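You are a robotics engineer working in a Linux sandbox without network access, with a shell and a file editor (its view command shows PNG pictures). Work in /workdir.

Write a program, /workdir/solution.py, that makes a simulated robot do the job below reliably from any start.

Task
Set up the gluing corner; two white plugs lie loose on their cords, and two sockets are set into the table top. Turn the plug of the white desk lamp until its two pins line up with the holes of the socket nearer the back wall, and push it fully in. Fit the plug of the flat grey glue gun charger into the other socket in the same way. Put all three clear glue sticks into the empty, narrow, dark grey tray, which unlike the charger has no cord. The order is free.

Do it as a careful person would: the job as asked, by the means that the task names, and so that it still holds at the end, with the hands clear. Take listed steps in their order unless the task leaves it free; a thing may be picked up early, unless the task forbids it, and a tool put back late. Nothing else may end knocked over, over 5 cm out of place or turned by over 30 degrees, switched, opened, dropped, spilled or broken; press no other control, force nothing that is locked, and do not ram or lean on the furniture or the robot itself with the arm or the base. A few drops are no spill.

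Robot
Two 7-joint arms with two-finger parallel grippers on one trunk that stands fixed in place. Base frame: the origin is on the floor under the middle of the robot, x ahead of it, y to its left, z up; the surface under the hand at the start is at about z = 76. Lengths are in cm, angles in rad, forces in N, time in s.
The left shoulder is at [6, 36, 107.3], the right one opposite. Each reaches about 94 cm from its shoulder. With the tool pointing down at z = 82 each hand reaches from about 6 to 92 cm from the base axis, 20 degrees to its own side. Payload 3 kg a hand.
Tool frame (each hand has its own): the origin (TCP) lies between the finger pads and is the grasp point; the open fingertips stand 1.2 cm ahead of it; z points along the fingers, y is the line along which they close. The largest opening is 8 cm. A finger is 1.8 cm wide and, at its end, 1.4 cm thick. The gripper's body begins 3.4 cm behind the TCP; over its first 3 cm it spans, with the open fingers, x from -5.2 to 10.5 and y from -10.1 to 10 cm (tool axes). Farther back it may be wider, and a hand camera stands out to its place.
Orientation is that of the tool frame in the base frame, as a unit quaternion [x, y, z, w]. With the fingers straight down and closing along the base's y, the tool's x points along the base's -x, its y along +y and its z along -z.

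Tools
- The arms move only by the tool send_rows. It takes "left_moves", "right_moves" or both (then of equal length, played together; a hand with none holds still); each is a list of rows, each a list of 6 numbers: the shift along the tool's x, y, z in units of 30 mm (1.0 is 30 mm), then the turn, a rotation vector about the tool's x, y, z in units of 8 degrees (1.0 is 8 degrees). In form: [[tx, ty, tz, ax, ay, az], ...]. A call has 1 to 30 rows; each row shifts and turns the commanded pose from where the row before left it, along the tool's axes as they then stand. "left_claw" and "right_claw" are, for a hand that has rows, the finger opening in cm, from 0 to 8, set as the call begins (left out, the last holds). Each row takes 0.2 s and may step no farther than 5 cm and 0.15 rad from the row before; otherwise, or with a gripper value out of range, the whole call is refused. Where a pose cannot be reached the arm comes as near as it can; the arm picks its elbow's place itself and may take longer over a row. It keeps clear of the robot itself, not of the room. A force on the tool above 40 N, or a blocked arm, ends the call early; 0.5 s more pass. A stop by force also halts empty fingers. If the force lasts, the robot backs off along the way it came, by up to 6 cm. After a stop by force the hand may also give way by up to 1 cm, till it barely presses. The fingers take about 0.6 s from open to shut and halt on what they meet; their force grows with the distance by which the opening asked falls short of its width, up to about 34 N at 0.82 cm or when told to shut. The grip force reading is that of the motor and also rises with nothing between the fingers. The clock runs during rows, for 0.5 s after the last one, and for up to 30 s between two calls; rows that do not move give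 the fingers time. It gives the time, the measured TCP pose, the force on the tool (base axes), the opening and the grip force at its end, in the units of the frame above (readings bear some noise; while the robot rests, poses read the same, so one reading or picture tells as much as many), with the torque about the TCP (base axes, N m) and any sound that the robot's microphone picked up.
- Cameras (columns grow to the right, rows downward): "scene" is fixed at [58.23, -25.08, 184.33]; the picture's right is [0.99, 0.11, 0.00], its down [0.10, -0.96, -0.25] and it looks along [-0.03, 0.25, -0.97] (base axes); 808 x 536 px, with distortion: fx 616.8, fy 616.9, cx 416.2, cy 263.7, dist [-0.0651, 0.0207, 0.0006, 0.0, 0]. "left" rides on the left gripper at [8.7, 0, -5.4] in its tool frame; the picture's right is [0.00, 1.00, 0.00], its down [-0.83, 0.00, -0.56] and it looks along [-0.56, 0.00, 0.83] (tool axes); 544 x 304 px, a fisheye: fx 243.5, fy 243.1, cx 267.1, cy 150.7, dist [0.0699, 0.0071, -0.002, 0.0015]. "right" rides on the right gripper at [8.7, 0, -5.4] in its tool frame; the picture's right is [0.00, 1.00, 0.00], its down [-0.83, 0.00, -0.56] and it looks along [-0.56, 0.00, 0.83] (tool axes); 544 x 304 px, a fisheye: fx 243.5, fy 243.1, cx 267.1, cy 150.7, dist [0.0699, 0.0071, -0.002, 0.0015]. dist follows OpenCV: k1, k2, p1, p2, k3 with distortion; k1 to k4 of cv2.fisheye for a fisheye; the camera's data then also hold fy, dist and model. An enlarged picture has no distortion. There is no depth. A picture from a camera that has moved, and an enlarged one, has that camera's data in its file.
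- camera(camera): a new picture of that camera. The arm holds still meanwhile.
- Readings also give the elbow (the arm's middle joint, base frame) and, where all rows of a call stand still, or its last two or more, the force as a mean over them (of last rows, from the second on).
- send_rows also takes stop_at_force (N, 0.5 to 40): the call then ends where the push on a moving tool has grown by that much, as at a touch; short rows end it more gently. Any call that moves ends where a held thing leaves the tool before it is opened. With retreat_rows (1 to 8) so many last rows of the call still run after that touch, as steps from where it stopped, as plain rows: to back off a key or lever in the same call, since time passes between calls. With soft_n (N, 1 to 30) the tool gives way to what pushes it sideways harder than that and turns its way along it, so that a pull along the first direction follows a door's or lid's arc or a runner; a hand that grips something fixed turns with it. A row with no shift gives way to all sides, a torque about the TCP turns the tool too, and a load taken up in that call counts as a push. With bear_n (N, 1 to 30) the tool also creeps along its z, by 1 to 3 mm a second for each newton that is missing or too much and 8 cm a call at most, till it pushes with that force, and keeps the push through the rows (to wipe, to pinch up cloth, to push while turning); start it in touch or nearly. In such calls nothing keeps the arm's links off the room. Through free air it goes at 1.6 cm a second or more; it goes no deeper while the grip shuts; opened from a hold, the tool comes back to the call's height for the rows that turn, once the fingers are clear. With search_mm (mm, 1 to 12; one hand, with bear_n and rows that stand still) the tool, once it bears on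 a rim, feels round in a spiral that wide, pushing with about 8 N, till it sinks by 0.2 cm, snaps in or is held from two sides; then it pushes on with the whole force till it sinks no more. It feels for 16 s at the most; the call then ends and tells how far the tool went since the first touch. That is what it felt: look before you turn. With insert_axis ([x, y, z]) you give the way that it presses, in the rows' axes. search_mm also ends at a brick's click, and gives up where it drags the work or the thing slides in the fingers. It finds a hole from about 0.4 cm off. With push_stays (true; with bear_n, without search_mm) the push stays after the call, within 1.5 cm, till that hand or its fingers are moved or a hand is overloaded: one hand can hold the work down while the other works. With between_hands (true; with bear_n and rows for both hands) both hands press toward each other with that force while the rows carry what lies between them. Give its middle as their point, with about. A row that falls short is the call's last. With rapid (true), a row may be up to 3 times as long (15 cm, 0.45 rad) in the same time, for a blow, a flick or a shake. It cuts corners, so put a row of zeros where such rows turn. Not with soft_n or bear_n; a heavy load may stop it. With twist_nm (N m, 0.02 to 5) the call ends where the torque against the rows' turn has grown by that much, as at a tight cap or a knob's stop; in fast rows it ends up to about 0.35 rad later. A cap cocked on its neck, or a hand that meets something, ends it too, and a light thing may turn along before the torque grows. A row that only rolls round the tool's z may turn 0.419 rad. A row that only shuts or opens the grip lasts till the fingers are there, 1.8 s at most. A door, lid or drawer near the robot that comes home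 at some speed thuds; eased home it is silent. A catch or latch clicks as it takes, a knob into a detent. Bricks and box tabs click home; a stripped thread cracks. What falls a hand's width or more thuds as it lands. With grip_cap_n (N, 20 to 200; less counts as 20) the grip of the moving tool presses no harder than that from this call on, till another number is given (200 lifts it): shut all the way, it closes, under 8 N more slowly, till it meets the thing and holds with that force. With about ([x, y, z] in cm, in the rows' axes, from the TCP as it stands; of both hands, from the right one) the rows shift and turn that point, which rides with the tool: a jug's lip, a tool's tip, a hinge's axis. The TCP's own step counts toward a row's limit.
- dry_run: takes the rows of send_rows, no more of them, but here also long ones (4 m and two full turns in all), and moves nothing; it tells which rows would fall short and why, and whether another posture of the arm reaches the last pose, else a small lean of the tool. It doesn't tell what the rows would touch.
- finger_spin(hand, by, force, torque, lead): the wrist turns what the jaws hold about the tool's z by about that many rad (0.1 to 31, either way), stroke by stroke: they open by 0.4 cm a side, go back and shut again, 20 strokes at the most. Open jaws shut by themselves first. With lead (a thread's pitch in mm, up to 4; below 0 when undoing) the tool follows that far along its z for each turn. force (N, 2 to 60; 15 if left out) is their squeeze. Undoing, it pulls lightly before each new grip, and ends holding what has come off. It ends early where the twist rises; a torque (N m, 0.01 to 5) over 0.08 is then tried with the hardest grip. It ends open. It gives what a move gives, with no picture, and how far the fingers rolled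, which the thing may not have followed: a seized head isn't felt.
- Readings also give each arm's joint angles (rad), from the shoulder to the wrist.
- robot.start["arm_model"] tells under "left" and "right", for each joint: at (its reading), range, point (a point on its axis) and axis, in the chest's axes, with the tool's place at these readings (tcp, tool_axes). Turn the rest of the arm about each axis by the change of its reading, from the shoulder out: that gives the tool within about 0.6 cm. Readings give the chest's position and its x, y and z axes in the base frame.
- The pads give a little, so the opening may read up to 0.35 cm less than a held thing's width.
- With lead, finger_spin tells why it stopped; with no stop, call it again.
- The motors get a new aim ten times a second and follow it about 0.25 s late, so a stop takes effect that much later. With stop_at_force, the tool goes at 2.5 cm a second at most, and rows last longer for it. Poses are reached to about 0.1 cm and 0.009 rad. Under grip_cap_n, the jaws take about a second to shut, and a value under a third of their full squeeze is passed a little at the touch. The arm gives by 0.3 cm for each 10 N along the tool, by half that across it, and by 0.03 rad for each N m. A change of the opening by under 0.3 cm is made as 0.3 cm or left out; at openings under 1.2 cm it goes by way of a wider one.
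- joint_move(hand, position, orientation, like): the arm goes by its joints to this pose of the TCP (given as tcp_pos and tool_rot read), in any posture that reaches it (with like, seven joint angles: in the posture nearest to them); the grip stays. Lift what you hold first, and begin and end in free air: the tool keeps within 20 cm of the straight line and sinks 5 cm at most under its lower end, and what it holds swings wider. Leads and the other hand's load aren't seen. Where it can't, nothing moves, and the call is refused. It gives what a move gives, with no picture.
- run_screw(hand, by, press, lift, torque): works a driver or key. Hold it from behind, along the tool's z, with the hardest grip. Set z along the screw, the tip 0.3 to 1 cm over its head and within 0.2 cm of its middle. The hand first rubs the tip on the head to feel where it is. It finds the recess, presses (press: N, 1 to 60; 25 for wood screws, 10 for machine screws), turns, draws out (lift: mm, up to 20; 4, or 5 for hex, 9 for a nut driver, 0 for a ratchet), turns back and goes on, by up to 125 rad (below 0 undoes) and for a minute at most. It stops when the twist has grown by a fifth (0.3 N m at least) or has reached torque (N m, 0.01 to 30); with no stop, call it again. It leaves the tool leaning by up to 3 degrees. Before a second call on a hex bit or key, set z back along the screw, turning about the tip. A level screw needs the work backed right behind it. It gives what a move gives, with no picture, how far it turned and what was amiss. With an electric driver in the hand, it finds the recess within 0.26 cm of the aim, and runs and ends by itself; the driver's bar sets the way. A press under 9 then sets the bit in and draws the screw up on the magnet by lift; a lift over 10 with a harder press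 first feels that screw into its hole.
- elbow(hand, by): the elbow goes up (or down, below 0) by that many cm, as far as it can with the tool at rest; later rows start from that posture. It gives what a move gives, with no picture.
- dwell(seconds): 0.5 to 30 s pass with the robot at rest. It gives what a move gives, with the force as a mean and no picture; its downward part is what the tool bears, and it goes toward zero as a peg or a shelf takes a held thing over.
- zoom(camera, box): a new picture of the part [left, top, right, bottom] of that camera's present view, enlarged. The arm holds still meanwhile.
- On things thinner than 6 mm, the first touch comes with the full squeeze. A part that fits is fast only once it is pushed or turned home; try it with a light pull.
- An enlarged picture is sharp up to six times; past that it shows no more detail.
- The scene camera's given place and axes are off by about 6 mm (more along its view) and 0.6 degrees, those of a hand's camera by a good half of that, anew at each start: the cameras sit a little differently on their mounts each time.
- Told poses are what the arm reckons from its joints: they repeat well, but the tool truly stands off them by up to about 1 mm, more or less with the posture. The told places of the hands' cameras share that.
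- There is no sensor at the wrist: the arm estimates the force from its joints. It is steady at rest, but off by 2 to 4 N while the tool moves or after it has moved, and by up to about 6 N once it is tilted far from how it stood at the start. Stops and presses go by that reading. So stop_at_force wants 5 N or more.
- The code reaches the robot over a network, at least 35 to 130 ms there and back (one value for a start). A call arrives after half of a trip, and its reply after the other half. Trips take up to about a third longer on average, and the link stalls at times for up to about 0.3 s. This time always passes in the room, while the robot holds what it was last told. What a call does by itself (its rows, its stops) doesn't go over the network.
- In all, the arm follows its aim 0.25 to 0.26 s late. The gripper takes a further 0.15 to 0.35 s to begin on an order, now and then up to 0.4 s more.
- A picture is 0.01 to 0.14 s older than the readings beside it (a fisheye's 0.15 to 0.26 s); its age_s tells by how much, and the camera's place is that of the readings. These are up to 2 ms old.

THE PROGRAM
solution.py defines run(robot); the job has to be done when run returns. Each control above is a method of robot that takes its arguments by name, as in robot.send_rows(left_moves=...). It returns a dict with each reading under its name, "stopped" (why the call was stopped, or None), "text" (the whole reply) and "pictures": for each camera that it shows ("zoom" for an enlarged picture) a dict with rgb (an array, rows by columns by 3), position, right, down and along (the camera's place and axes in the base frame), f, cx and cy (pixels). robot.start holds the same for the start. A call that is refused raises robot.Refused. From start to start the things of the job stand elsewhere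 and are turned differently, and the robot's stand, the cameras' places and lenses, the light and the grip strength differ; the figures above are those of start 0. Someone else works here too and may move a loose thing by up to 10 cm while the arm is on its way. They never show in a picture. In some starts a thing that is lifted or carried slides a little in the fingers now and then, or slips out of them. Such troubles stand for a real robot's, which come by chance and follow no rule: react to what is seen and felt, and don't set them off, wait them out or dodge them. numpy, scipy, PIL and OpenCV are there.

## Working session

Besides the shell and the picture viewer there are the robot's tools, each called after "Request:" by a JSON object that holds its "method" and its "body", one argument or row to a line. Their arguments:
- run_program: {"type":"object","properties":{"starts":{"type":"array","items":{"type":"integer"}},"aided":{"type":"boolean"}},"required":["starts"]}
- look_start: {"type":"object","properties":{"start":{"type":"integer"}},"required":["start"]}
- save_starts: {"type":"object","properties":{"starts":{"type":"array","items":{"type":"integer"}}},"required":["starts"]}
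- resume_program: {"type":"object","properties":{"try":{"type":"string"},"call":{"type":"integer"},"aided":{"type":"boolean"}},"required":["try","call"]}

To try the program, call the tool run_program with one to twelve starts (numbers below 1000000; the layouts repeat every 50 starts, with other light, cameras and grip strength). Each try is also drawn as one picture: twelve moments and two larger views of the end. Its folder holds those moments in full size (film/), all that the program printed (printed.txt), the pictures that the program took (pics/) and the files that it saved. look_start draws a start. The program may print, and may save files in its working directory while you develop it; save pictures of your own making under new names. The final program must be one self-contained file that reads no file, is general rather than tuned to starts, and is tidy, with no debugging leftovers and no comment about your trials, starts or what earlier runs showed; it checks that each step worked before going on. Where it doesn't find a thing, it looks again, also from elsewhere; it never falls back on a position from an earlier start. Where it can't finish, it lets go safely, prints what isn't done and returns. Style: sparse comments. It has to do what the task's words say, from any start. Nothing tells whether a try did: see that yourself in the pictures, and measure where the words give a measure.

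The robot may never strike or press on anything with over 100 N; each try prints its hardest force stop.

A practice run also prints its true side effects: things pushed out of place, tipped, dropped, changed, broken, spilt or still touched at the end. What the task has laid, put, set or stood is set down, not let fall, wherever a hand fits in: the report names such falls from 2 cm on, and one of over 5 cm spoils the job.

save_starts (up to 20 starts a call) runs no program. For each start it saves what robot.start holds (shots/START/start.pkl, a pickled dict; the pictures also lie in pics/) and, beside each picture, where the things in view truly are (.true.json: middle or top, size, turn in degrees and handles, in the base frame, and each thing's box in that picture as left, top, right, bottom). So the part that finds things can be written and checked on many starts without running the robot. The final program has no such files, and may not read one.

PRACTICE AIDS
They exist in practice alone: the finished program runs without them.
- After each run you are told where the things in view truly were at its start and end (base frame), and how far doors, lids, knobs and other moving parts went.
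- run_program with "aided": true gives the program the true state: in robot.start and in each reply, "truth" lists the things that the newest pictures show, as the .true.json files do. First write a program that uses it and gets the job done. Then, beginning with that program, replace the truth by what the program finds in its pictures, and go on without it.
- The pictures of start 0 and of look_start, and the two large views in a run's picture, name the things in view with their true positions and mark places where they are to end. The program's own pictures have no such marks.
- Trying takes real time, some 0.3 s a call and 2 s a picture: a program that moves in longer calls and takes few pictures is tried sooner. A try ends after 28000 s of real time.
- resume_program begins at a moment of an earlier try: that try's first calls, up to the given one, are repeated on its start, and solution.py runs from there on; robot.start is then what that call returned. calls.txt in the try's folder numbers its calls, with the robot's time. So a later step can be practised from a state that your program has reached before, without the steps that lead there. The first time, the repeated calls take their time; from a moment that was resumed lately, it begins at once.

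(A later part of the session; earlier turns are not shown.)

```bash
cd /workdir && ls && wc -l src/*.py && cat src/i_scene.py
```

```text
dev
pics
runs
shots
solution.py
src
start0
    89 src/a_geom.py
    97 src/b_kin.py
   118 src/c_cam.py
   170 src/d_fit.py
   422 src/e_find.py
   144 src/f_cord.py
   214 src/g_robot.py
   316 src/h_plan.py
   382 src/i_scene.py
   748 src/j_job.py
  2700 total
# ---------------------------------------------------------------- the scene

PLUGS = ("lamp", "charger")
OTHER = dict(zip(PLUGS, PLUGS[::-1]))
CABINET_Z = TABLE_Z + 12


class Survey(list):
    """Pictures from one camera, to which a closer one is added where they show a place badly."""

    def __init__(self, camera, views):
        super().__init__(views)
        self.camera = camera

    def showing(self, point, radius, detail=0.1):
        def margin(view):
            px = view.project(point)
            return min(np.minimum(px, view.size - px).min() * view.pixel(point), radius)
        view = max(self, key=lambda view: margin(view) - 20 * view.pixel(point))
        if margin(view) < min(radius, margin(self[0]) - 1) or view.pixel(point) > detail:
            if margin(self[0]) > 0 and self.camera:
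                view = self.camera.zoom(point, radius)
                self.append(view)
        return view


def flat_gap(pose, half, points):
    """Level distance of points from a thing's footprint."""
    return box_distance(((points - pose.centre) @ yawed(pose.yaw))[..., :2], half[:2])


Ending = collections.namedtuple("Ending", "seat cost start turn via")


def apart(thing, others):
    return all(norm((thing.centre - other.centre)[:2]) > 2.5 for other in others)


def lead(name, device, view):
    """Where a cord is seen to leave its device, and which way."""
    outlet = device.world(OUTLET[name])
    return view.at_height(outlet, CORD_Z), outlet - device.centre


def snag(seat, lines):
    """The cost of cords that run close by a seated plug or under it, the more the farther forward."""
    x, y, _ = np.moveaxis(seat.local(lines), -1, 0)
    forward = np.minimum(y, 5 - y) + 2.3 - 4 * np.maximum(np.abs(x) - PLUG_HALF[0], 0)
    return 20 * np.clip(1 - flat_gap(seat, PLUG_HALF, lines).min(1) / 2, 0, 1) ** 2 + 3 * forward.max(1, initial=0)


def best_of(things, least):
    return max((thing for thing in things if thing.score > least), key=lambda thing: thing.score, default=None)


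class Scene:
    """What is known of the table: its frame lies at the far socket, x toward the wall."""

    def __init__(self, table):
        self.place(table)
        self.tray = None
        self.devices, self.plugs, self.cords, self.sticks = {}, {}, {}, []
        self.homes, self.mirages, self.jams = {}, [], []
        self.unlit, self.told_apart = None, False

    def place(self, table):
        self.table = table
        self.sockets = {"lamp": table, "charger": Pose(table.world([-SOCKET_SPACING, 0, 0]), table.frame)}

    def seated(self, name):
        return name in self.homes and self.plugs.get(name) is self.homes[name]

    def moved(self, name, plug):
        """Notes where a hand left a plug; the light charger follows its cord and has to be found anew."""
        self.plugs[name] = self.homes.get(name, plug)
        if name == "charger":
            self.devices.pop(name, None)

    def area(self):
        """Points spread over the part of the table where the work lies."""
        u, v = np.meshgrid(np.arange(-76, 9, 2.0), np.arange(-12, 63, 2.0))
        return self.table.world(np.stack([u, v, 0 * u], -1)[(u < -24) | (v < 35)])

    def on_table(self, points, margin):
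        u, v, _ = np.moveaxis(self.table.local(points), -1, 0)
        return (u > -72 - margin) & (u < 7.5 + margin) & (v > -8 - margin) & ((u < -22) | (v < 35))

    def outlet(self, name):
        return self.devices[name].world(OUTLET[name]) if name in self.devices else None

    def charger_gap(self, points):
        return flat_gap(self.devices["charger"], CHARGER_HALF, points).min() if "charger" in self.devices else np.inf

    def cord_gap(self, name, points, stages=1):
        """Level distance of points from a cord and its plug, taken at so many stages of the way to the socket."""
        if name not in self.plugs:
            return np.full(points.shape[:-1], np.inf)
        line = np.concatenate([np.linspace(self.plugs[name].centre, self.sockets[name].centre, stages), self.cords[name]])
        return cKDTree(line[:, :2]).query(points[..., :2])[0]

    def tangled(self, name):
        return self.cord_gap(OTHER[name], np.array([self.plugs[name].centre, *self.cords[name]])).min() < 1

    def blocks(self, *without):
        table = self.table
        blocks = [Block(table, (8.5, -100, -5), (30, 100, 100)),
                  Block(table, (-37, -100, -50), (10, -14.5, 12)),
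                  Block(table, (-9, -50, 0), (9, -19, 40)),
                  Block(table, (-16, 37, -1), (8, 75, 13)),
                  Block(table, (-59.4, 59, -1), (-53.7, 72, 12.2)),
                  Block(table, (-58.4, 55.6, 6.5), (-54.7, 60, 12.2), 1.5)]
        blocks += [Block(socket, (-4.2, -4.2, -1), (4.2, 4.2, 0)) for socket in self.sockets.values()]
        if "lamp" in self.devices:
            lamp = self.devices["lamp"]
            blocks += [Block(lamp, (-8, -8, 0), (8, 8, 3.0), 8), Block(lamp, (-1.6, -1.6, 0), (1.6, 1.6, 42), 1.6),
                       Block(lamp, (-3, -32, 33), (12, 3, 45))]
        if "charger" in self.devices and "charger" not in without:
            blocks.append(Block(self.devices["charger"], -CHARGER_HALF, CHARGER_HALF + [0, 0, 0.3]))
        if self.tray and "tray" not in without:
            blocks.append(Block(self.tray, -TRAY_HALF, TRAY_HALF))
        return blocks + [Block(plug, (-1.8, -2.8, -3), PLUG_HALF, 0.5) for name, plug in self.plugs.items()
                         if name + " plug" not in without]

    def floor(self, points):
        """The height of what a plug would stand on at these places."""
        plates = np.min([flat_gap(socket, PLATE_HALF, points) for socket in self.sockets.values()], 0)
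        return np.where(plates < 0, PLATE_Z, TABLE_Z)

    def doubt(self, thing):
        """How often a closer look has shown nothing at this thing's place."""
        return sum(norm((thing.centre - place)[:2]) < 2.5 for place in self.mirages)

    def vacant(self, blocks, point, radius):
        point = np.r_[point[:2], TABLE_Z + 0.5]
        return self.on_table(point, -radius) and min(block.distance(point) for block in blocks) > radius

    def read_boxes(self, views):
        """Finds the tray and the charger; one that is hidden now keeps its last place."""
        top = table_view(views, self.table, TABLE_Z + 1, 0.2)
        trays, chargers = [], []
        for box in box_candidates(top, self.on_table(top.grid(), 2))[:4]:
            view = views.showing(box.centre, 8)
            trays.append(fit_tray(view, box, (1, 1)))
            chargers.append(fit_charger(view, box))
            trays[-1].score += box.score + 0.5 * box.dark - 1.5 * max(chargers[-1].score - 0.4, 0)
            chargers[-1].score += box.score
        note("boxes", [t.score for t in trays], [c.score for c in chargers])  # dbg
        self.tray = best_of(trays, 1.3) or self.tray
        charger = best_of([box for box in chargers if not self.tray or norm(box.centre - self.tray.centre) > 6], 0.95)
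        if charger:
            self.devices["charger"] = charger

    def read_lamp(self, views):
        lamps = []
        for floor, across in ((TABLE_Z, (-14, 45)), (CABINET_Z, (-45, -10))):
            lamps += lamp_candidates(table_view(views, self.table, floor + 2, 0.2, (-50, 9), across))
        note("lamps", [(self.table.local(l.centre).round(1).tolist(), round(np.degrees(bearing(self.table.frame.T @ l.frame[:, 0]))), l.score) for l in lamps])  # dbg
        lamp, known = best_of(lamps, 0.62), self.devices.get("lamp")
        if lamp and not (known and norm(lamp.centre - known.centre) < 0.5):
            self.devices["lamp"] = lamp

    def glow(self, view):
        """How much brighter the table has become under the lamp's head; not a number if that is out of sight."""
        u, v = np.meshgrid(np.arange(-70, 8, 2.0), np.arange(-8, 90, 2.0))
        points = self.table.world(np.stack([u, v, 0 * u], -1))
        points = points[view.shows(points)]
        share = (1 + (norm(points - self.devices["lamp"].world([5, -25, 0])) / 35) ** 2) ** -2
        change = sample(view.log_grey(2) - self.unlit.log_grey(2), view.project(points))
        near, far = share >= np.percentile(share, 88), share <= np.median(share)
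        expected, seen = (np.median(values[near]) - np.median(values[far]) for values in (share, change))
        return seen / expected if expected > 0.08 else np.nan

    def read_light(self, view):
        """The lamp shines once its plug is in a socket, which shows whether the first plug was rightly named."""
        self.unlit = self.unlit or view
        if len(self.homes) != 1 or self.told_apart or "lamp" not in self.devices:
            return
        glow, self.told_apart = self.glow(view), True
        note("glow", glow)  # dbg
        loose = "lamp" not in self.plugs or norm((self.plugs["lamp"].centre - self.table.centre)[:2]) > 2
        if glow < 0.08 if "lamp" in self.homes else glow > 0.25 and loose:
            note("SETBACK swapped")  # dbg
            self.plugs = {OTHER[name]: plug for name, plug in self.plugs.items()}
            self.homes.clear()

    def plugs_in(self, views):
        """What looks like a plug in these pictures; a seated one is given its seat's pose."""
        for name, socket in self.sockets.items():
            if name in self.homes and views[0].shows(socket.centre, 20):
                if fit_plugged(views.showing(socket.centre, 5), socket).score < 0.22:
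                    del self.homes[name]
        found = list(self.homes.values())
        found += [plug for plug in self.plugs.values() if plug not in found and not views[0].shows(plug.centre)]
        top, fits = table_view(views, self.table, TABLE_Z + 3.3, 0.12, (-62, 9), (-14, 38)), []
        guesses = plug_candidates(top, self.on_table(top.grid(), 3))
        for guess in guesses + [Pose(plug.centre, plug.frame, 0.55) for plug in self.plugs.values()]:
            if apart(guess, found + [plug for plug in fits if plug.score > 0.75]):
                plug = fit_plug(views.showing(guess.centre, 4), guess.centre, 0.8, self)
                if plug.score > 0.25:
                    fits.append(Pose(plug.centre, plug.frame, plug.score + 0.5 * guess.score - 0.15 * self.doubt(plug)))
        for plug in sorted(fits, key=lambda plug: -plug.score):
            if apart(plug, found) and (len(found) < 2 or plug.score > found[1].score - 0.15):
                found.append(plug)
        return found

    def tracer(self, views, plugs, taken=()):
        """A function that follows cords through these pictures, shunning the points that another cord has taken."""
        top = table_view(views, self.table, CORD_Z, 0.08, (-66, 9), (-14, 40))
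        grid, maps = top.grid(), cord_maps(top)
        covered = ~(self.on_table(grid, -0.5) & top.seen)
        if "charger" in self.devices:
            covered |= flat_gap(self.devices["charger"], CHARGER_HALF, grid) < 0.4
        for plug in plugs:
            covered |= flat_gap(plug, PLUG_HALF, views[0].at_height(grid, plug.centre[2])) < 0.6
        if len(taken):
            maps[:, cKDTree(taken).query(grid, distance_upper_bound=1)[0] < 0.4] *= 0.2
        return functools.partial(trace_cord, top, maps, covered)

    def caught_strand(self, name, plug, views):
        """The part of a cord that comes out from under its own plug."""
        rim, ways = rectangle(PLUG_HALF + 0.5, 0.3)
        front = rim[:, 1] > -PLUG_HALF[1]
        steps = self.tracer(views, [plug])(plug.world(rim[front]), ways[front] @ plug.frame.T, 15)
        return cord_to(steps, self.outlet(name), 8, 15)[1]

    def cord_path(self, name, steps, view):
        outlet, length = self.outlet(name), CORD_LENGTH[name]
        if outlet is None:
            return -10.0, np.zeros((0, 3))
        return cord_to(steps, view.at_height(outlet, CORD_Z), length - 1.5, length)

    def read_plugs(self, views):
        """Finds the plugs and tells them apart by following their cords."""
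        found = self.plugs_in(views)
        trace = self.tracer(views, found)
        if "charger" in self.devices:
            ways = [self.devices["charger"].carrying(Pose([0, 0, 0], yawed(turn))) for turn in (0, np.pi)]
            front, back = (trace(*lead("charger", way, views[0]), 4)[-1][2].max() for way in ways)
            self.devices["charger"] = ways[int(back > front + 1.5)]
        options = {name: [(-21.0, None, None)] for name in PLUGS}
        for plug in found:
            steps = trace(plug.world(SLEEVE_END), -plug.frame[:, 1], 25)
            for name in PLUGS:
                score, path = self.cord_path(name, steps, views[0])
                score = max(score, -15) + 35 * (min(plug.score, 0.9) - 0.82) - 5 * max(self.drag(name, plug) - 5, 0)
                if plug is self.homes.get(name):
                    score = 100.0
                elif name in self.plugs:
                    strayed = norm((plug.centre - self.plugs[name].centre)[:2])
                    score += (20 if self.told_apart else 5) * max(1 - strayed / 10, 0) / (1 + self.doubt(plug))
                options[name].append((score, plug, path))
        note("plugs", [(self.table.local(p.centre)[:2].round().tolist(), round(p.score, 2), round(a[0], 1), round(b[0], 1), len(a[2]) / 2, len(b[2]) / 2) for p, a, b in zip(found, options["lamp"][1:], options["charger"][1:])])  # dbg
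        pair = max((pair for pair in itertools.product(*options.values())
                    if pair[0][1] is None or pair[0][1] is not pair[1][1]), key=lambda pair: pair[0][0] + pair[1][0])
        self.plugs, self.cords = {}, {}
        for (_, plug, path), name in sorted(zip(pair, PLUGS), key=lambda choice: -choice[0][0]):
            if plug and self.cords:
                steps = self.tracer(views, found, *self.cords.values())(plug.world(SLEEVE_END), -plug.frame[:, 1], 25)
                _, path = self.cord_path(name, steps, views[0])
            if plug:
                self.plugs[name], self.cords[name] = plug, path

    def cord(self, name):
        """The model of a plug's cord; where its device is unknown, the cord is taken to run straight."""
        plug = self.plugs[name]
        device = self.devices.get(name) or Pose(plug.world([0, -CORD_LENGTH[name] - 8, 0]), plug.frame @ yawed(np.pi / 2))
        return Cord(name, plug, self.cords[name], device, FRICTION[name] + 0.05 * self.tangled(name))

    def upset(self, name, cord, trail):
        """The cost of where a cord drags or pushes its device on these ways."""
        joints = cord.joints(trail)
        device = joints[:, :, -1]
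        moved = norm(device - device[0]).max(0)
        if name not in self.devices or name == "lamp":
            return (name in self.devices) * 3 * np.maximum(moved - 0.5, 0)
        discs = device[:, :, None] + (joints[:, :, -2] - device)[:, :, None] * np.array([[-0.45], [0], [0.45]])
        sink = lambda gaps, room: np.maximum(room - gaps.min(-1), 0)
        cost = 0.12 * moved
        for block in self.blocks(name, name + " plug"):
            depth = sink(block.distance(discs), CHARGER_HALF[1])
            cost += 2.5 * (depth.max(0) - depth[0])
        inset = self.table.local(device)[..., 1] + 8
        for room, weight in ((11, 1.2), (6, 6.0)):
            cost += weight * np.maximum(min(inset[0, 0], room) - inset.min(0), 0)
        crept = cord.joints(cord.relax(trail[-1], cord.HELD, 0.3 * cord.friction))[:, -1]
        cost += 2.5 * np.clip(-self.table.local(crept)[:, 1], 0, 12)
        wanted = [(self.sockets[name].centre, 2.5)]
        if not self.seated("lamp") and "lamp" in self.plugs:
            swept = sink(norm((joints[:, :, -8:-1] - self.plugs["lamp"].centre)[..., :2]), 4.5)
            cost += 4 * (swept.max(0) - swept[0])
            wanted += [(self.sockets["lamp"].centre, 2.5), (self.plugs["lamp"].centre, 1.0)]
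            wanted += [(point, 0.15) for point in self.cords["lamp"][::6]]
        return cost + sum(weight * sink(norm((discs[-1] - place)[..., :2]), 8) for place, weight in wanted)

    def clutter(self, name, cord, trail, seat):
        """The cost of where a cord comes to lie on these ways to a seat."""
        joints, other = cord.joints(trail[-1]), OTHER[name]
        line = np.concatenate(np.linspace(joints[:, 2:-2], joints[:, 3:-1], 3, endpoint=False), 1)
        costs = 1.5 * cord.strain(trail[-1]) + snag(seat, line) + 8 * np.maximum(np.abs(cord.winding(trail)) - 2.8, 0)
        for jammed, device in self.jams:
            if norm(jammed.world(SLEEVE_END) - seat.world(SLEEVE_END)) < 3:
                costs += 25 * np.clip(1.2 - norm((joints[:, -1] - device)[:, :2]) / 15, 0.2, 1)
        if self.seated(other):
            return costs + 15 * (self.tangled(name) and seat.local(self.sockets[other].centre)[1] > 0)
        costs += 3 * np.clip(1 - flat_gap(self.sockets[other], PLUG_HALF, line).min(1) / 2, 0, 1) ** 2
        return costs + 15 * np.clip(1 - self.cord_gap(other, line, 20).min(1) / 4, 0, 1)

    def hops(self, name, cord, trail):
        """Extra heights that take the charger's cord over the lamp's plug, or let a folded cord drop clear of the pins."""
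        if name == "lamp" and cord.folded:
            span = norm((self.plugs[name].world(SLEEVE_END) - self.outlet(name))[:2])
            return [[np.clip(np.sqrt(max(CORD_LENGTH[name] ** 2 - span ** 2, 0)) - 7.5, 0, 6), 6]]
        if name == "lamp" or "lamp" not in self.plugs:
            return np.zeros((trail.shape[1], 2))
        gaps = norm((cord.joints(trail) - self.plugs["lamp"].centre)[..., :2]).min(2)
        return np.outer(self.tangled(name) * (gaps.min(0) < np.minimum(gaps[0] - 1, 2)), [7.5, 0])

    def endings(self, name, shoulder):
        """The ways to seat a plug, straight or by a detour, rated by where its cord and its device come to lie."""
        plug, socket, cord = self.plugs[name], self.sockets[name], self.cord(name)
        blocks, endings = self.blocks(name + " plug", "charger"), []
        places = [socket.world(far * heading(k * np.pi / 6)) for far in (7, 13, 19, 25, 32) for k in range(12)]
        places = [place for place in places if self.vacant(blocks, place, 3.5) and norm((place - shoulder)[:2]) < 81]
        places.insert(0, (plug.centre + socket.centre) / 2)
        vias = [(x, y, ahead) for ahead in (0, -1, 1, -2, 2) for x, y, _ in places]
        vias = np.array(vias if name == "charger" else vias[:1])
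        globals()["DEBUG"] = cord, [], []  # dbg
        for quarter in (np.pi / 2, -np.pi / 2):
            for way in goals_at(plug, Pose(socket.world(SEATED), socket.frame @ yawed(quarter))):
                legs = vias - [*plug.centre[:2], -way.turn / 2], [*socket.centre[:2], way.turn / 2] - vias
                trail = cord.carry(*legs)
                swing = np.ptp(np.broadcast_arrays(0, legs[0][:, 2], way.turn), axis=0)
                detour = sum(norm(leg[:, :2]) for leg in legs) - norm(sum(legs)[:, :2])
                costs = self.upset(name, cord, trail) + self.clutter(name, cord, trail, way) + np.abs(vias[:, 2])
                costs += 0.05 * swing ** 2 + 6 * np.maximum(swing - 3.5, 0) + 0.1 * detour + 2 * (detour > 0.01)
                courses = np.c_[np.r_[[DIRECT[:3]], vias[1:]], self.hops(name, cord, trail)]
                if courses[0, 4]:
                    courses[0, 2] = 0.3 * way.turn
                DEBUG[1].append(trail), DEBUG[2].append(costs)  # dbg
                note("ending", round(np.degrees(way.turn)), costs[0], costs.min(), self.table.local(vias[costs.argmin()])[:2], courses[costs.argmin(), 2:]) if costs.min() < 40 else 0  # dbg
                endings += [Ending(Pose(way.centre, way.frame, 1.0), costs[k], plug, way.turn, courses[k])
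                            for k in {0, costs[:len(places)].argmin(), costs.argmin()}]
        least = min(ending.cost for ending in endings)
        return [ending._replace(cost=ending.cost - least) for ending in endings if ending.cost < least + 35]

    def drag(self, name, plug):
        """How far the cord would have to drag its device for the plug to stand at this pose."""
        outlet = self.outlet(name)
        return 0.0 if outlet is None else max(norm(plug.world([0, -5.3, 0]) - outlet) + 2.5 - CORD_LENGTH[name], 0)

    def bare(self, points):
        """Where nothing known lies on the table."""
        free = self.on_table(points, 1.0)
        things = [(self.tray, TRAY_HALF), (self.devices.get("charger"), CHARGER_HALF)]
        things += [(plug, PLUG_HALF + 1) for plug in self.plugs.values()]
        things += [(socket, PLATE_HALF) for socket in self.sockets.values()]
        for thing, half in things:
            if thing:
                free &= flat_gap(thing, half, points) > 0.7
        if "lamp" in self.devices:
            free &= norm((points - self.devices["lamp"].centre)[..., :2]) > 9.5
        cords = np.concatenate([np.zeros((1, 3)), *self.cords.values()])
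        return free & (cKDTree(cords[:, :2]).query(points[..., :2], distance_upper_bound=2)[0] > 1.2)

    def sticks_in(self, top, views, count, known=()):
        """Likely sticks lying in a top view, the surest first."""
        sticks = []
        for guess in (*known, *stick_candidates(top, self.bare(top.grid()), np.radians(np.arange(0, 180, 2.5)), count)):
            stick = fit_stick(views.showing(guess.centre, 7), guess)
            line = stick.world(np.outer(np.arange(-4, 5), [1, 0, 0]))
            stick.score *= min(guess.score / 0.55, 1) * min(self.bare(line).mean() + 0.35, 1) * 0.7 ** self.doubt(stick)
            if any(box and flat_gap(box, TRAY_HALF, line).max() < 2.4 for box in (self.tray, self.devices.get("charger"))):
                stick.score *= 0.5
            sticks.append(stick)
        note("sticks", [(self.table.local(s.centre)[:2].round(1).tolist(), round(float(s.score), 2)) for s in sticks])  # dbg
        return sorted((stick for stick in sticks if stick.score > 0.45), key=lambda stick: -stick.score)

    def read_sticks(self, views, least):
        top = table_view(views, self.table, TABLE_Z + STICK_RADIUS, 0.1, (-76, -24), (-12, 64))
        self.sticks = [stick for stick in self.sticks_in(top, views, 8) if stick.score > least]
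```

```bash
cd /workdir && sed -n 1,420p src/j_job.py
```

```text
# ---------------------------------------------------------------- the job

AT_EDGE = np.array([-5.0, 0, -0.55])
LOOKOUTS = [(-62, 8), (-62, 40), (-38, 40), (-38, 8), (-14, 10)]
STICK_COUNT = 3
EASY_REACH = 79.0
FALLEN = 0.45


def difference(a, b):
    return norm(a.centre - b.centre), norm(rotvec(a.frame.T @ b.frame))


def roll_of(plug):
    """How far a plug is rolled about its cord."""
    return np.arctan2(-plug.frame[2, 0], plug.frame[2, 2])


def righted(plug, most=None):
    """The plug rolled back toward upright, by default only if its roll is too small to be measured."""
    roll = roll_of(plug)
    most = max(0.3 - abs(roll), 0) if most is None else most
    return Pose(plug.centre, plug.frame @ rot([0, -np.clip(roll, -most, most), 0]), plug.score)


class Load:
    """A thing in a hand: its pose in the tool frame, and where it was picked up."""

    def __init__(self, plan, held, blocks):
        self.arm, self.handling, self.held, self.blocks = plan.arm, plan.handling, held, blocks
        self.origin = Pose(self.pose.centre, yawed(-plan.skew) @ self.pose.frame)
        self.left_at, self.wrist = None, self.arm.joints[6]

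    @property
    def pose(self):
        return self.arm.pose.carrying(self.held)

    def tool_at(self, pose):
        return pose.carrying(self.held.inverse())

    def mishap(self):
        slipped = "left the tool" in str(self.arm.rig.state["stopped"])
        return Slip("the thing slipped out") if slipped else Setback("the thing was held back")

    def lift(self):
        if not self.arm.go(self.arm.pose.centre + 2.5 * UP, pace=0.3, stop_at_force=30):
            raise self.mishap()

    def route(self, goals):
        goal, path = plan_carry(self.arm, self.blocks, self.handling, self.held.inverse(), goals)
        if not goal:
            raise_elbow(self.arm, self.blocks, self.arm.pose.raised(1))
            goal, path = plan_carry(self.arm, self.blocks, self.handling, self.held.inverse(), goals)
        if not goal:
            raise Setback("the thing cannot be carried there in this grasp")
        return goal, path

    def carry(self, path, height, shift=(0, 0, 0)):
        """Follows a planned path, but ends above its goal, and shifted if there is room for that."""
        arm, paths = self.arm, np.array([path, path])
        paths[:, -1, :3] += height * UP + np.outer([1, 0], shift)
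        paths[:, -2, :2], paths[:, -2, 2] = paths[:, -1, :2], paths[:, -2:, 2].max(1)
        (cost,), _ = play(arm.chain, arm.joints[None], paths[:1], self.blocks, arm.gap)
        if not arm.follow(paths[int(cost >= BLOCKED)], pace=0.6):
            raise self.mishap()


class Job:
    def __init__(self, robot):
        self.rig = Rig(robot)
        self.scene = self.load = None
        self.stowed = 0
        self.failures, self.fetches, self.rightings = (collections.Counter() for _ in range(3))
        self.handlings = {name: copy.deepcopy(PLUG) for name in PLUGS}

    # -- getting about

    def travel(self, arm, target, claw=None, without=()):
        gap = arm.gap if claw is None else claw
        costs, _, paths = plan_travel(arm, self.scene.blocks(*without), waypoint(target.centre, target.frame)[None], gap)
        note("travel", arm.name, target.centre, costs[0])  # dbg
        if costs[0] >= BLOCKED:
            raise Setback("there is no clear way for the arm")
        if not arm.follow(paths[0], claw):
            raise Setback("the arm met something on its way")

    def park(self, arm, again=True):
        """Takes an arm to a place where it hides little from the overhead camera."""
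        spots = [(40, 48, 106), (30, 56, 106), (42, 34, 108), (24, 62, 104), (48, 58, 108), (32, 40, 108)]
        targets = np.array([(x, arm.side * y, z, 0, 0, np.pi + arm.side * 0.26) for x, y, z in spots])
        costs, joints, paths = plan_travel(arm, self.scene.blocks(), targets, arm.gap)
        centres, radii = arm.chain.links(joints)
        centres = np.concatenate([centres, targets[:, None, :3] + 6 * UP], 1)
        eye = self.rig.overhead.wide.position
        rays = unit(self.scene.area() - eye)
        offside = norm(np.cross((centres - eye)[:, :, None], rays))
        hidden = (offside < np.r_[radii + 1, 11][:, None]).any(1).mean(1)
        best = (costs + 60 * hidden + 0.1 * np.arange(len(spots))).argmin()
        if costs[best] > 5 or hidden[best] > 0.02: note("park", arm.name, best, costs, hidden)  # dbg
        if norm(targets[best, :3] - arm.pose.centre) > 1.5 and (costs[best] >= BLOCKED or not arm.follow(paths[best])):
            if again:
                self.unwind(arm)
                self.park(arm, False)

    def unwind(self, arm):
        """Takes an arm back to its first posture: the hand by the freest way, and then the joints."""
        targets = np.array([[*arm.first["position"][:2], 104, *share * arm.point[3:5], arm.point[5] + turn]
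                            for share in (0, 0.5, 1) for turn in (0, -1, 1, -2, 2)])
        costs, _, paths = plan_travel(arm, self.scene.blocks(), targets, 8.0)
        note("unwind", costs)  # dbg
        if not arm.follow(paths[costs.argmin()], 8.0, 0.5) and self.rig.state["stopped"]:
            raise Setback("the arm is caught on something")
        self.rig.call("joint_move", hand=arm.name, **arm.first)

    def settle(self, arm, target):
        for _ in range(2):
            if norm(arm.pose.centre - target.centre) > 0.08 or difference(arm.pose, target)[1] > 0.015:
                arm.go(target.centre, target.frame, pace=0.5)

    # -- looking

    def find_table(self):
        camera = self.rig.overhead
        for attempt in range(3):
            for guess in table_candidates([camera.picture()])[:1 + attempt]:
                view = camera.zoom(guess.world([-SOCKET_SPACING / 2, 0, 0]), 17)
                far, near = (fit_socket(view, socket, 1.2) for socket in Scene(guess).sockets.values())
                note("table", guess.score, far.score, near.score)  # dbg
                if min(far.score, near.score) > 0.25 and far.score + near.score > 0.85:
                    self.scene = Scene(Pose(far.centre, yawed(bearing(far.centre - near.centre))))
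                    return
            for arm in self.rig.arms:
                arm.go([38 - 4 * attempt, arm.side * (46 + 8 * attempt), 108])
        raise Setback("the sockets cannot be seen")

    def measure_sockets(self):
        """Places the sockets by the hand camera, and corrects the overhead camera by them."""
        arm, scene = self.rig.arms[0], self.scene
        middle = scene.table.world([-SOCKET_SPACING / 2, 0, 0])
        out = bearing(middle - arm.chain.shoulder)
        self.travel(arm, Pose(middle - 9 * heading(out) + 18 * UP, tool_frame(out + np.pi, -0.35)), 6.0)
        arm.camera.calibrate()
        found = [fit_socket(arm.camera.zoom(socket.centre, 8), socket, 3.0) for socket in scene.sockets.values()]
        note("sockets", [s.score for s in found])  # dbg
        check("socket", found[0].centre), check("socket", found[1].centre)  # dbg
        if min(socket.score for socket in found) < 0.3:
            return
        camera = self.rig.overhead
        seen = camera.present().project([socket.centre for socket in scene.sockets.values()])
        foot = np.r_[arm.camera.present().position[:2], PLATE_Z]
        real = np.array([socket.centre - foot for socket in found])
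        real = foot + real * SOCKET_SPACING / norm(real[0] - real[1])
        check("socket", real[0]), check("socket", real[1])  # dbg
        scale = np.array([0.6, 0.6, 1.0, 0.01, 0.01, 0.01])

        def misfit(x):
            view = camera.wide.corrected(*np.split(x * scale, 2))
            return np.r_[(view.project(real) - seen).ravel() * view.pixel(middle) / 0.1, x]

        camera.shift, camera.turn = np.split(optimize.least_squares(misfit, np.zeros(6)).x * scale, 2)
        frame = yawed(bearing(real[0] - real[1]))
        scene.place(Pose(real.mean(0) + frame[:, 0] * SOCKET_SPACING / 2, frame))
        scene.read_lamp([arm.camera.picture()])

    def survey(self):
        for arm in self.rig.arms:
            self.park(arm)
        camera = self.rig.overhead
        views = Survey(camera, camera.tiles(self.scene.area(), 0.08))
        self.scene.read_lamp(views)
        self.scene.read_light(views[0])
        self.scene.read_boxes(views)
        self.scene.read_plugs(views)
        for name, plug in self.scene.plugs.items(): check(name + " plug", plug.world([0, 0, -0.95]), plug.frame)  # dbg
        self.scene.read_sticks(views, 0.8 * (self.stowed >= STICK_COUNT))
        dump("survey", views=list(views), scene=self.scene)  # dbg
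        return views

    def missing(self):
        """The readers for what is still needed but has not been seen."""
        scene = self.scene
        if len(scene.plugs) < len(PLUGS):
            yield scene.read_plugs
        if self.stowed < STICK_COUNT and not scene.tray:
            yield scene.read_boxes
        if self.stowed < STICK_COUNT and not scene.sticks:
            yield functools.partial(scene.read_sticks, least=0)

    def search(self, lookout):
        """Looks for what is missing with the nearer hand's camera, above the fingers in its picture."""
        spot, area = self.scene.table.world([*lookout, 0]), self.scene.area()
        arm, other = sorted(self.rig.arms, key=lambda arm: norm(spot - arm.chain.shoulder))
        out = bearing(spot - arm.chain.shoulder)
        self.park(other)
        self.travel(arm, Pose(spot - 6 * heading(out) + 26 * UP, tool_frame(out + np.pi)), 6.0)
        arm.camera.calibrate()
        views = Survey(arm.camera, arm.camera.tiles(area[norm(area - spot) < 18], 0.08))
        views[0].size = views[0].size * [1, 0.7]
        for read in self.missing():
            read(views)
        note("searched", lookout, list(self.missing()) == [])  # dbg
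        dump("search", views=list(views), scene=self.scene)  # dbg

    def look_at_plug(self, arm, plug):
        arm.camera.calibrate()
        view = arm.camera.zoom(plug.centre, 6)
        dump("plug", view=view, plug=plug, scene=self.scene)  # dbg
        found = fit_plug(view, plug.centre, 1.6, self.scene, plug.yaw)
        note("plug seen", found.centre - plug.centre, found.score, np.degrees(found.tilt))  # dbg
        check("plug", found.world([0, 0, -0.95]), found.frame)  # dbg
        if found.score < 0.28:
            self.scene.mirages.append(plug.centre)
            raise Setback("the plug is not where it was")
        return righted(found)

    def inspect(self, plug):
        """Looks at a plug from the side."""
        arm = self.rig.arms[0]
        out = (plug.centre - arm.chain.shoulder) * [1, 1, 0]
        back = unit(out) * max(norm(out) - EASY_REACH + 6, 6)
        self.travel(arm, Pose(plug.centre - back + 12 * UP, tool_frame(bearing(-out), -0.2)), 6.0)
        return self.look_at_plug(arm, plug)

    def look_at_held_plug(self, felt=None):
        arm, held = self.load.arm, self.load.held
        note("gap", arm.gap)  # dbg
        if not -0.5 < arm.gap - 2 * PLUG_HALF[np.abs(held.frame[1]).argmax()] < 0.3:
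            raise Setback("the plug is not squarely in the fingers")
        view = arm.camera.zoom(self.load.pose.centre, 3.8)
        floor = float(self.scene.floor(self.load.pose.centre)) + 0.1
        dump("held", view=view, tool=arm.pose, held=held, floor=floor, gap=arm.gap, felt=felt)  # dbg
        self.load.held = fit_held_plug(view, arm.pose, held, floor, felt)
        note("held", self.load.held.centre, "was", held.centre, np.degrees(rotvec(self.load.held.frame @ held.frame.T)), self.load.held.score)  # dbg
        check("plug", self.load.pose.world([0, 0, -0.95]), self.load.pose.frame)  # dbg

    def look_at_stick(self, arm, stick):
        arm.camera.calibrate()
        views = Survey(None, [arm.camera.zoom(stick.centre, 10)])
        dump("stick", view=views[0], stick=stick, scene=self.scene)  # dbg
        top = TopView(views, stick.centre, 0.0, (-11, 11), (-11, 11), 0.1)
        found = [other for other in self.scene.sticks_in(top, views, 3, [stick]) if segment_gap(other, stick) < 2]
        if not found:
            self.scene.mirages.append(stick.centre)
            raise Setback("the glue stick is not where it was")
        along = found[0].local(stick.centre)[0]
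        if 0.7 < abs(along) < 2:
            found[0].centre = found[0].world([along / 2, 0, 0])
        check("stick", found[0].centre, found[0].frame)  # dbg
        return found[0]

    # -- handling

    def take(self, thing, choose, look, without=()):
        """Goes over a thing, looks at it again and grasps it; returns the plan, if there is one."""
        for looks in range(3):
            plan = choose(thing)
            if plan is None:
                return None
            arm, tool = plan.arm, thing.carrying(plan.grasp)
            tool.frame = yawed(plan.skew) @ tool.frame
            note("plan", arm.name, plan.cost, "grasp", plan.grasp.centre, np.degrees(np.arcsin(plan.grasp.frame[2, 0])), "skew", np.degrees(plan.skew), "goal", self.scene.table.local(plan.goal.centre), "turn", np.degrees(plan.goal.turn))  # dbg
            shift, turn = difference(arm.pose, tool.raised(HOVER))
            if looks and shift < 3 and turn < 0.5:
                break
            for other in self.rig.arms:
                if other is not arm and other.pose.centre[2] < TABLE_Z + 27:
                    self.park(other)
            self.travel(arm, tool.raised(HOVER), max(plan.handling.opening, 5.8), without)
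            if looks < 2:
                thing = look(arm, thing)
        arm.go(tool.centre + 3 * UP, tool.frame, plan.handling.opening, pace=0.5)
        reached = arm.go(tool.centre, tool.frame, pace=0.4, stop_at_force=12)
        if not reached and arm.pose.centre[2] > tool.centre[2] + 0.5:
            raise Setback("the fingers came down on something")
        arm.grip(0)
        self.load = Load(plan, arm.pose.inverse().carrying(tool.carrying(plan.grasp.inverse())),
                         self.scene.blocks(*without))
        return plan

    def let_go(self):
        load, self.load = self.load, None
        load.left_at = load.pose
        note("let go", load.arm.gap)  # dbg
        load.arm.grip(np.clip(load.arm.gap * 1.25, load.handling.release, 8.0))
        load.arm.withdraw()

    def set_down(self, goals):
        """Leaves the thing in hand on the table, at the best of some places."""
        _, path = self.load.route(goals)
        self.load.carry(path, 2.5)
        self.load.arm.go(path[-1, :3], pace=0.3, stop_at_force=10)
        self.let_go()

    def put_back(self, goals=()):
        """Sets down what the hand holds, where it was picked up or at one of these places near there."""
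        load, arm = self.load, self.load.arm
        arm.grip(0)
        if arm.gap < 0.25:
            return
        home = min(goals_at(load.pose, load.origin), key=lambda goal: abs(arm.joints[6] - load.wrist - goal.turn))
        least = min((goal.cost for goal in goals), default=0)
        goals = [Goal(goal, goal.cost - least, goal.turn + home.turn) for goal in goals]
        if goals or norm(load.pose.centre - home.centre) > 0.5:
            try:
                return self.set_down([*goals, Goal(home, 20, home.turn)])
            except Setback:
                arm.go(arm.pose.centre + (home.centre - load.pose.centre)[2] * UP, pace=0.3, stop_at_force=10)
        self.let_go()

    def recover(self):
        """Puts back what a hand still holds, and lifts the hands off the table."""
        if self.load:
            self.put_back()
        self.load = None
        for arm in self.rig.arms:
            if arm.pose.centre[2] < TABLE_Z + 8:
                arm.withdraw()

    # -- plugs

    def plug_goals(self, endings, plug):
        """The ways for a plug into its socket: upright, a little aslant, or pivoted at the plate's edge first."""
        outward, across, _ = self.scene.table.frame.T
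        goals = []
        for ending in endings:
            seat, cost, turn = ending.seat, ending.cost, ending.turn - wrap(plug.yaw - ending.start.yaw)

            def pitched(pitch, pins):
                frame = rot(-across * pitch) @ seat.frame
                return Pose(pins - frame @ PIN_ENDS, frame)

            edge = seat.centre - SEATED + self.scene.table.frame @ AT_EDGE
            goals += [Goal(pitched(pitch, seat.world(PIN_ENDS + short * UP)), cost + 20 * (abs(pitch) + short), turn, ending)
                      for pitch in (0, -0.09, 0.09) for short in (0, 0.6)]
            goals += [Goal(pitched(pitch, edge), cost + 5, turn, ending, facing)
                      for facing in (outward, -outward) for pitch in (0, 0.25, 0.5)]
        return goals

    def handier_goals(self, arm, blocks, name, endings, plug):
        """Places near a plug from where it is easier to go on even after its cord has sprung back, or else nearer ones."""
        scene, cord, roll = self.scene, self.scene.cord(name), abs(roll_of(plug))
        shifts = [np.zeros(3)] + [far * heading(way) for far in (3, 6, 9, 12) for way in np.arange(8) * np.pi / 4]
        moves = np.array([shift + turn * UP for shift in shifts for turn in np.radians(np.arange(-90, 91, 30))
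                          if scene.vacant(blocks, plug.centre + shift, 3.0)])
        if not len(moves):
            return []

        def resting(move, rolled):
            frame = righted(plug, roll - rolled).frame
            return Pose(np.r_[plug.centre[:2] + move[:2], TABLE_Z + rest_height(frame)], yawed(move[2]) @ frame)

        def cost_from(move, rolled):
            pose = resting(move, rolled)
            ways = [(PLUG, self.plug_goals(endings, pose))]
            ways += [(PLUG_FALLEN, [Goal(resting(move, 0.2), 14 + relapse, 0.0)])] * bool(rolled)
            return min(pairings(arm, blocks, handling, pose, goals)[2].min(initial=np.inf) for handling, goals in ways)

        trail, relapse, goals = cord.carry(moves), 6 * self.rightings[name] * (roll > FALLEN), []
        sprung = cord.ends(cord.relax(trail[-1], FRICTION["plug"], cord.friction)) - cord.ends(cord.rest)
        lasting = 0.45 * moves + 0.35 * sprung[:, 0]
        efforts = norm(moves * [0.3, 0.3, 1]) + scene.upset(name, cord, trail) + 8
        efforts += 0.1 * (norm(plug.centre + moves - scene.sockets[name].centre) - 12)
        efforts += [4 * (name == "lamp") * scene.drag(name, resting(move, 0)) for move in moves]
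        out = (plug.centre - arm.chain.shoulder)[:2]
        gains = norm(out) - np.maximum(norm(out + lasting[:, :2]), EASY_REACH - 6 * (roll > FALLEN))
        for rolled, left in [(0, (0, 0.2, 0.38)), (roll, [roll])] if roll > FALLEN else [(0, {0, roll * (roll > 0.15)})]:
            costs = {k: efforts[k] + 24 - 1.5 * gains[k] + 8 * (rolled > 0)
                     for k in np.argsort(efforts - 1.5 * gains)[:8] if gains[k] > 1.5}
            handy = ((k, cost_from(lasting[k], rolled)) for k in np.argsort(efforts) if moves[k].any() or not rolled)
            for k, cost in itertools.islice(((k, cost) for k, cost in handy if cost < BLOCKED), 24):
                costs[k] = efforts[k] + (cost + min(cost_from(moves[k], rolled), cost + 16)) / 2
            goals += [Goal(resting(moves[k], angle), cost + (0 if rolled else 12 * angle + relapse), moves[k, 2])
                      for k, cost in costs.items() for angle in left]
        extra = 3 * self.fetches[name] - max(min((goal.cost for goal in goals), default=0) - 24, 0)
        return [Goal(goal, goal.cost + extra, goal.turn) for goal in goals]

    def plan_plug(self, blocks, name, endings, plug):
        arms = self.rig.arms[:1]
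        skews = np.radians([0, -11, 11, -22, 22])
        plan = plan_move(arms, blocks, self.handlings[name], plug, self.plug_goals(endings, plug), skews)
        if plan and plan.cost < 22:
            return plan
        goals = self.handier_goals(arms[0], blocks, name, endings, plug)
        handling = PLUG_FALLEN if abs(roll_of(plug)) > FALLEN else PLUG_CORNERS
        return goals and plan_move(arms, blocks, handling, plug, goals, limit=plan.cost if plan else BLOCKED) or plan

    def pull_cord(self, path, blocks, goals_for, heights):
        """Pinches a cord somewhere along a path, at the first of these heights where it runs, and pulls it to a goal."""
        arm, best = self.rig.arms[0], None
        for k in range(1, len(path) - 1):
            bit = Pose(path[k] + 1.5 * UP, yawed(bearing(path[k + 1] - path[k - 1])))
            goals = goals_for(k * CORD_STEP, bit)
            plan = goals and plan_move([arm], blocks, CORD, bit, goals, limit=best.cost if best else BLOCKED)
            if plan:
                best, tool = plan, bit.carrying(plan.grasp)
        if not best:
            raise Setback("the cord cannot be reached")
        note("tug", self.scene.table.local(tool.centre), self.scene.table.local(best.goal.centre), best.cost, np.degrees(tool.tilt), np.degrees(best.goal.turn))  # dbg
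        self.travel(arm, tool.raised(HOVER), CORD.opening)
        for height in heights:
            arm.grip(CORD.opening)
            arm.go(tool.centre + height * UP, pace=0.4, stop_at_force=10)
            arm.grip(0)
            arm.camera.picture(); note("pinch", height, arm.gap)  # dbg
            if arm.gap > 0.2:
                goal, way = plan_carry(arm, blocks, CORD, best.grasp, [best.goal])
                if goal:
                    arm.follow(way, pace=0.4, stop_at_force=12)
                arm.go(np.r_[arm.pose.centre[:2], CORD_Z + 0.5], pace=0.4, stop_at_force=10)
                arm.camera.picture(); note("tugged", arm.gap)  # dbg
                break
        arm.grip(CORD.release)
        arm.withdraw()
        arm.camera.picture()  # dbg

    def draw_nearer(self, name, blocks):
        """Draws a plug that the fingers cannot take nearer by its cord."""
        scene = self.scene
        path, outlet = scene.cords[name], scene.outlet(name)
        out = (scene.plugs[name].centre - self.rig.arms[0].chain.shoulder) * [1, 1, 0]
```

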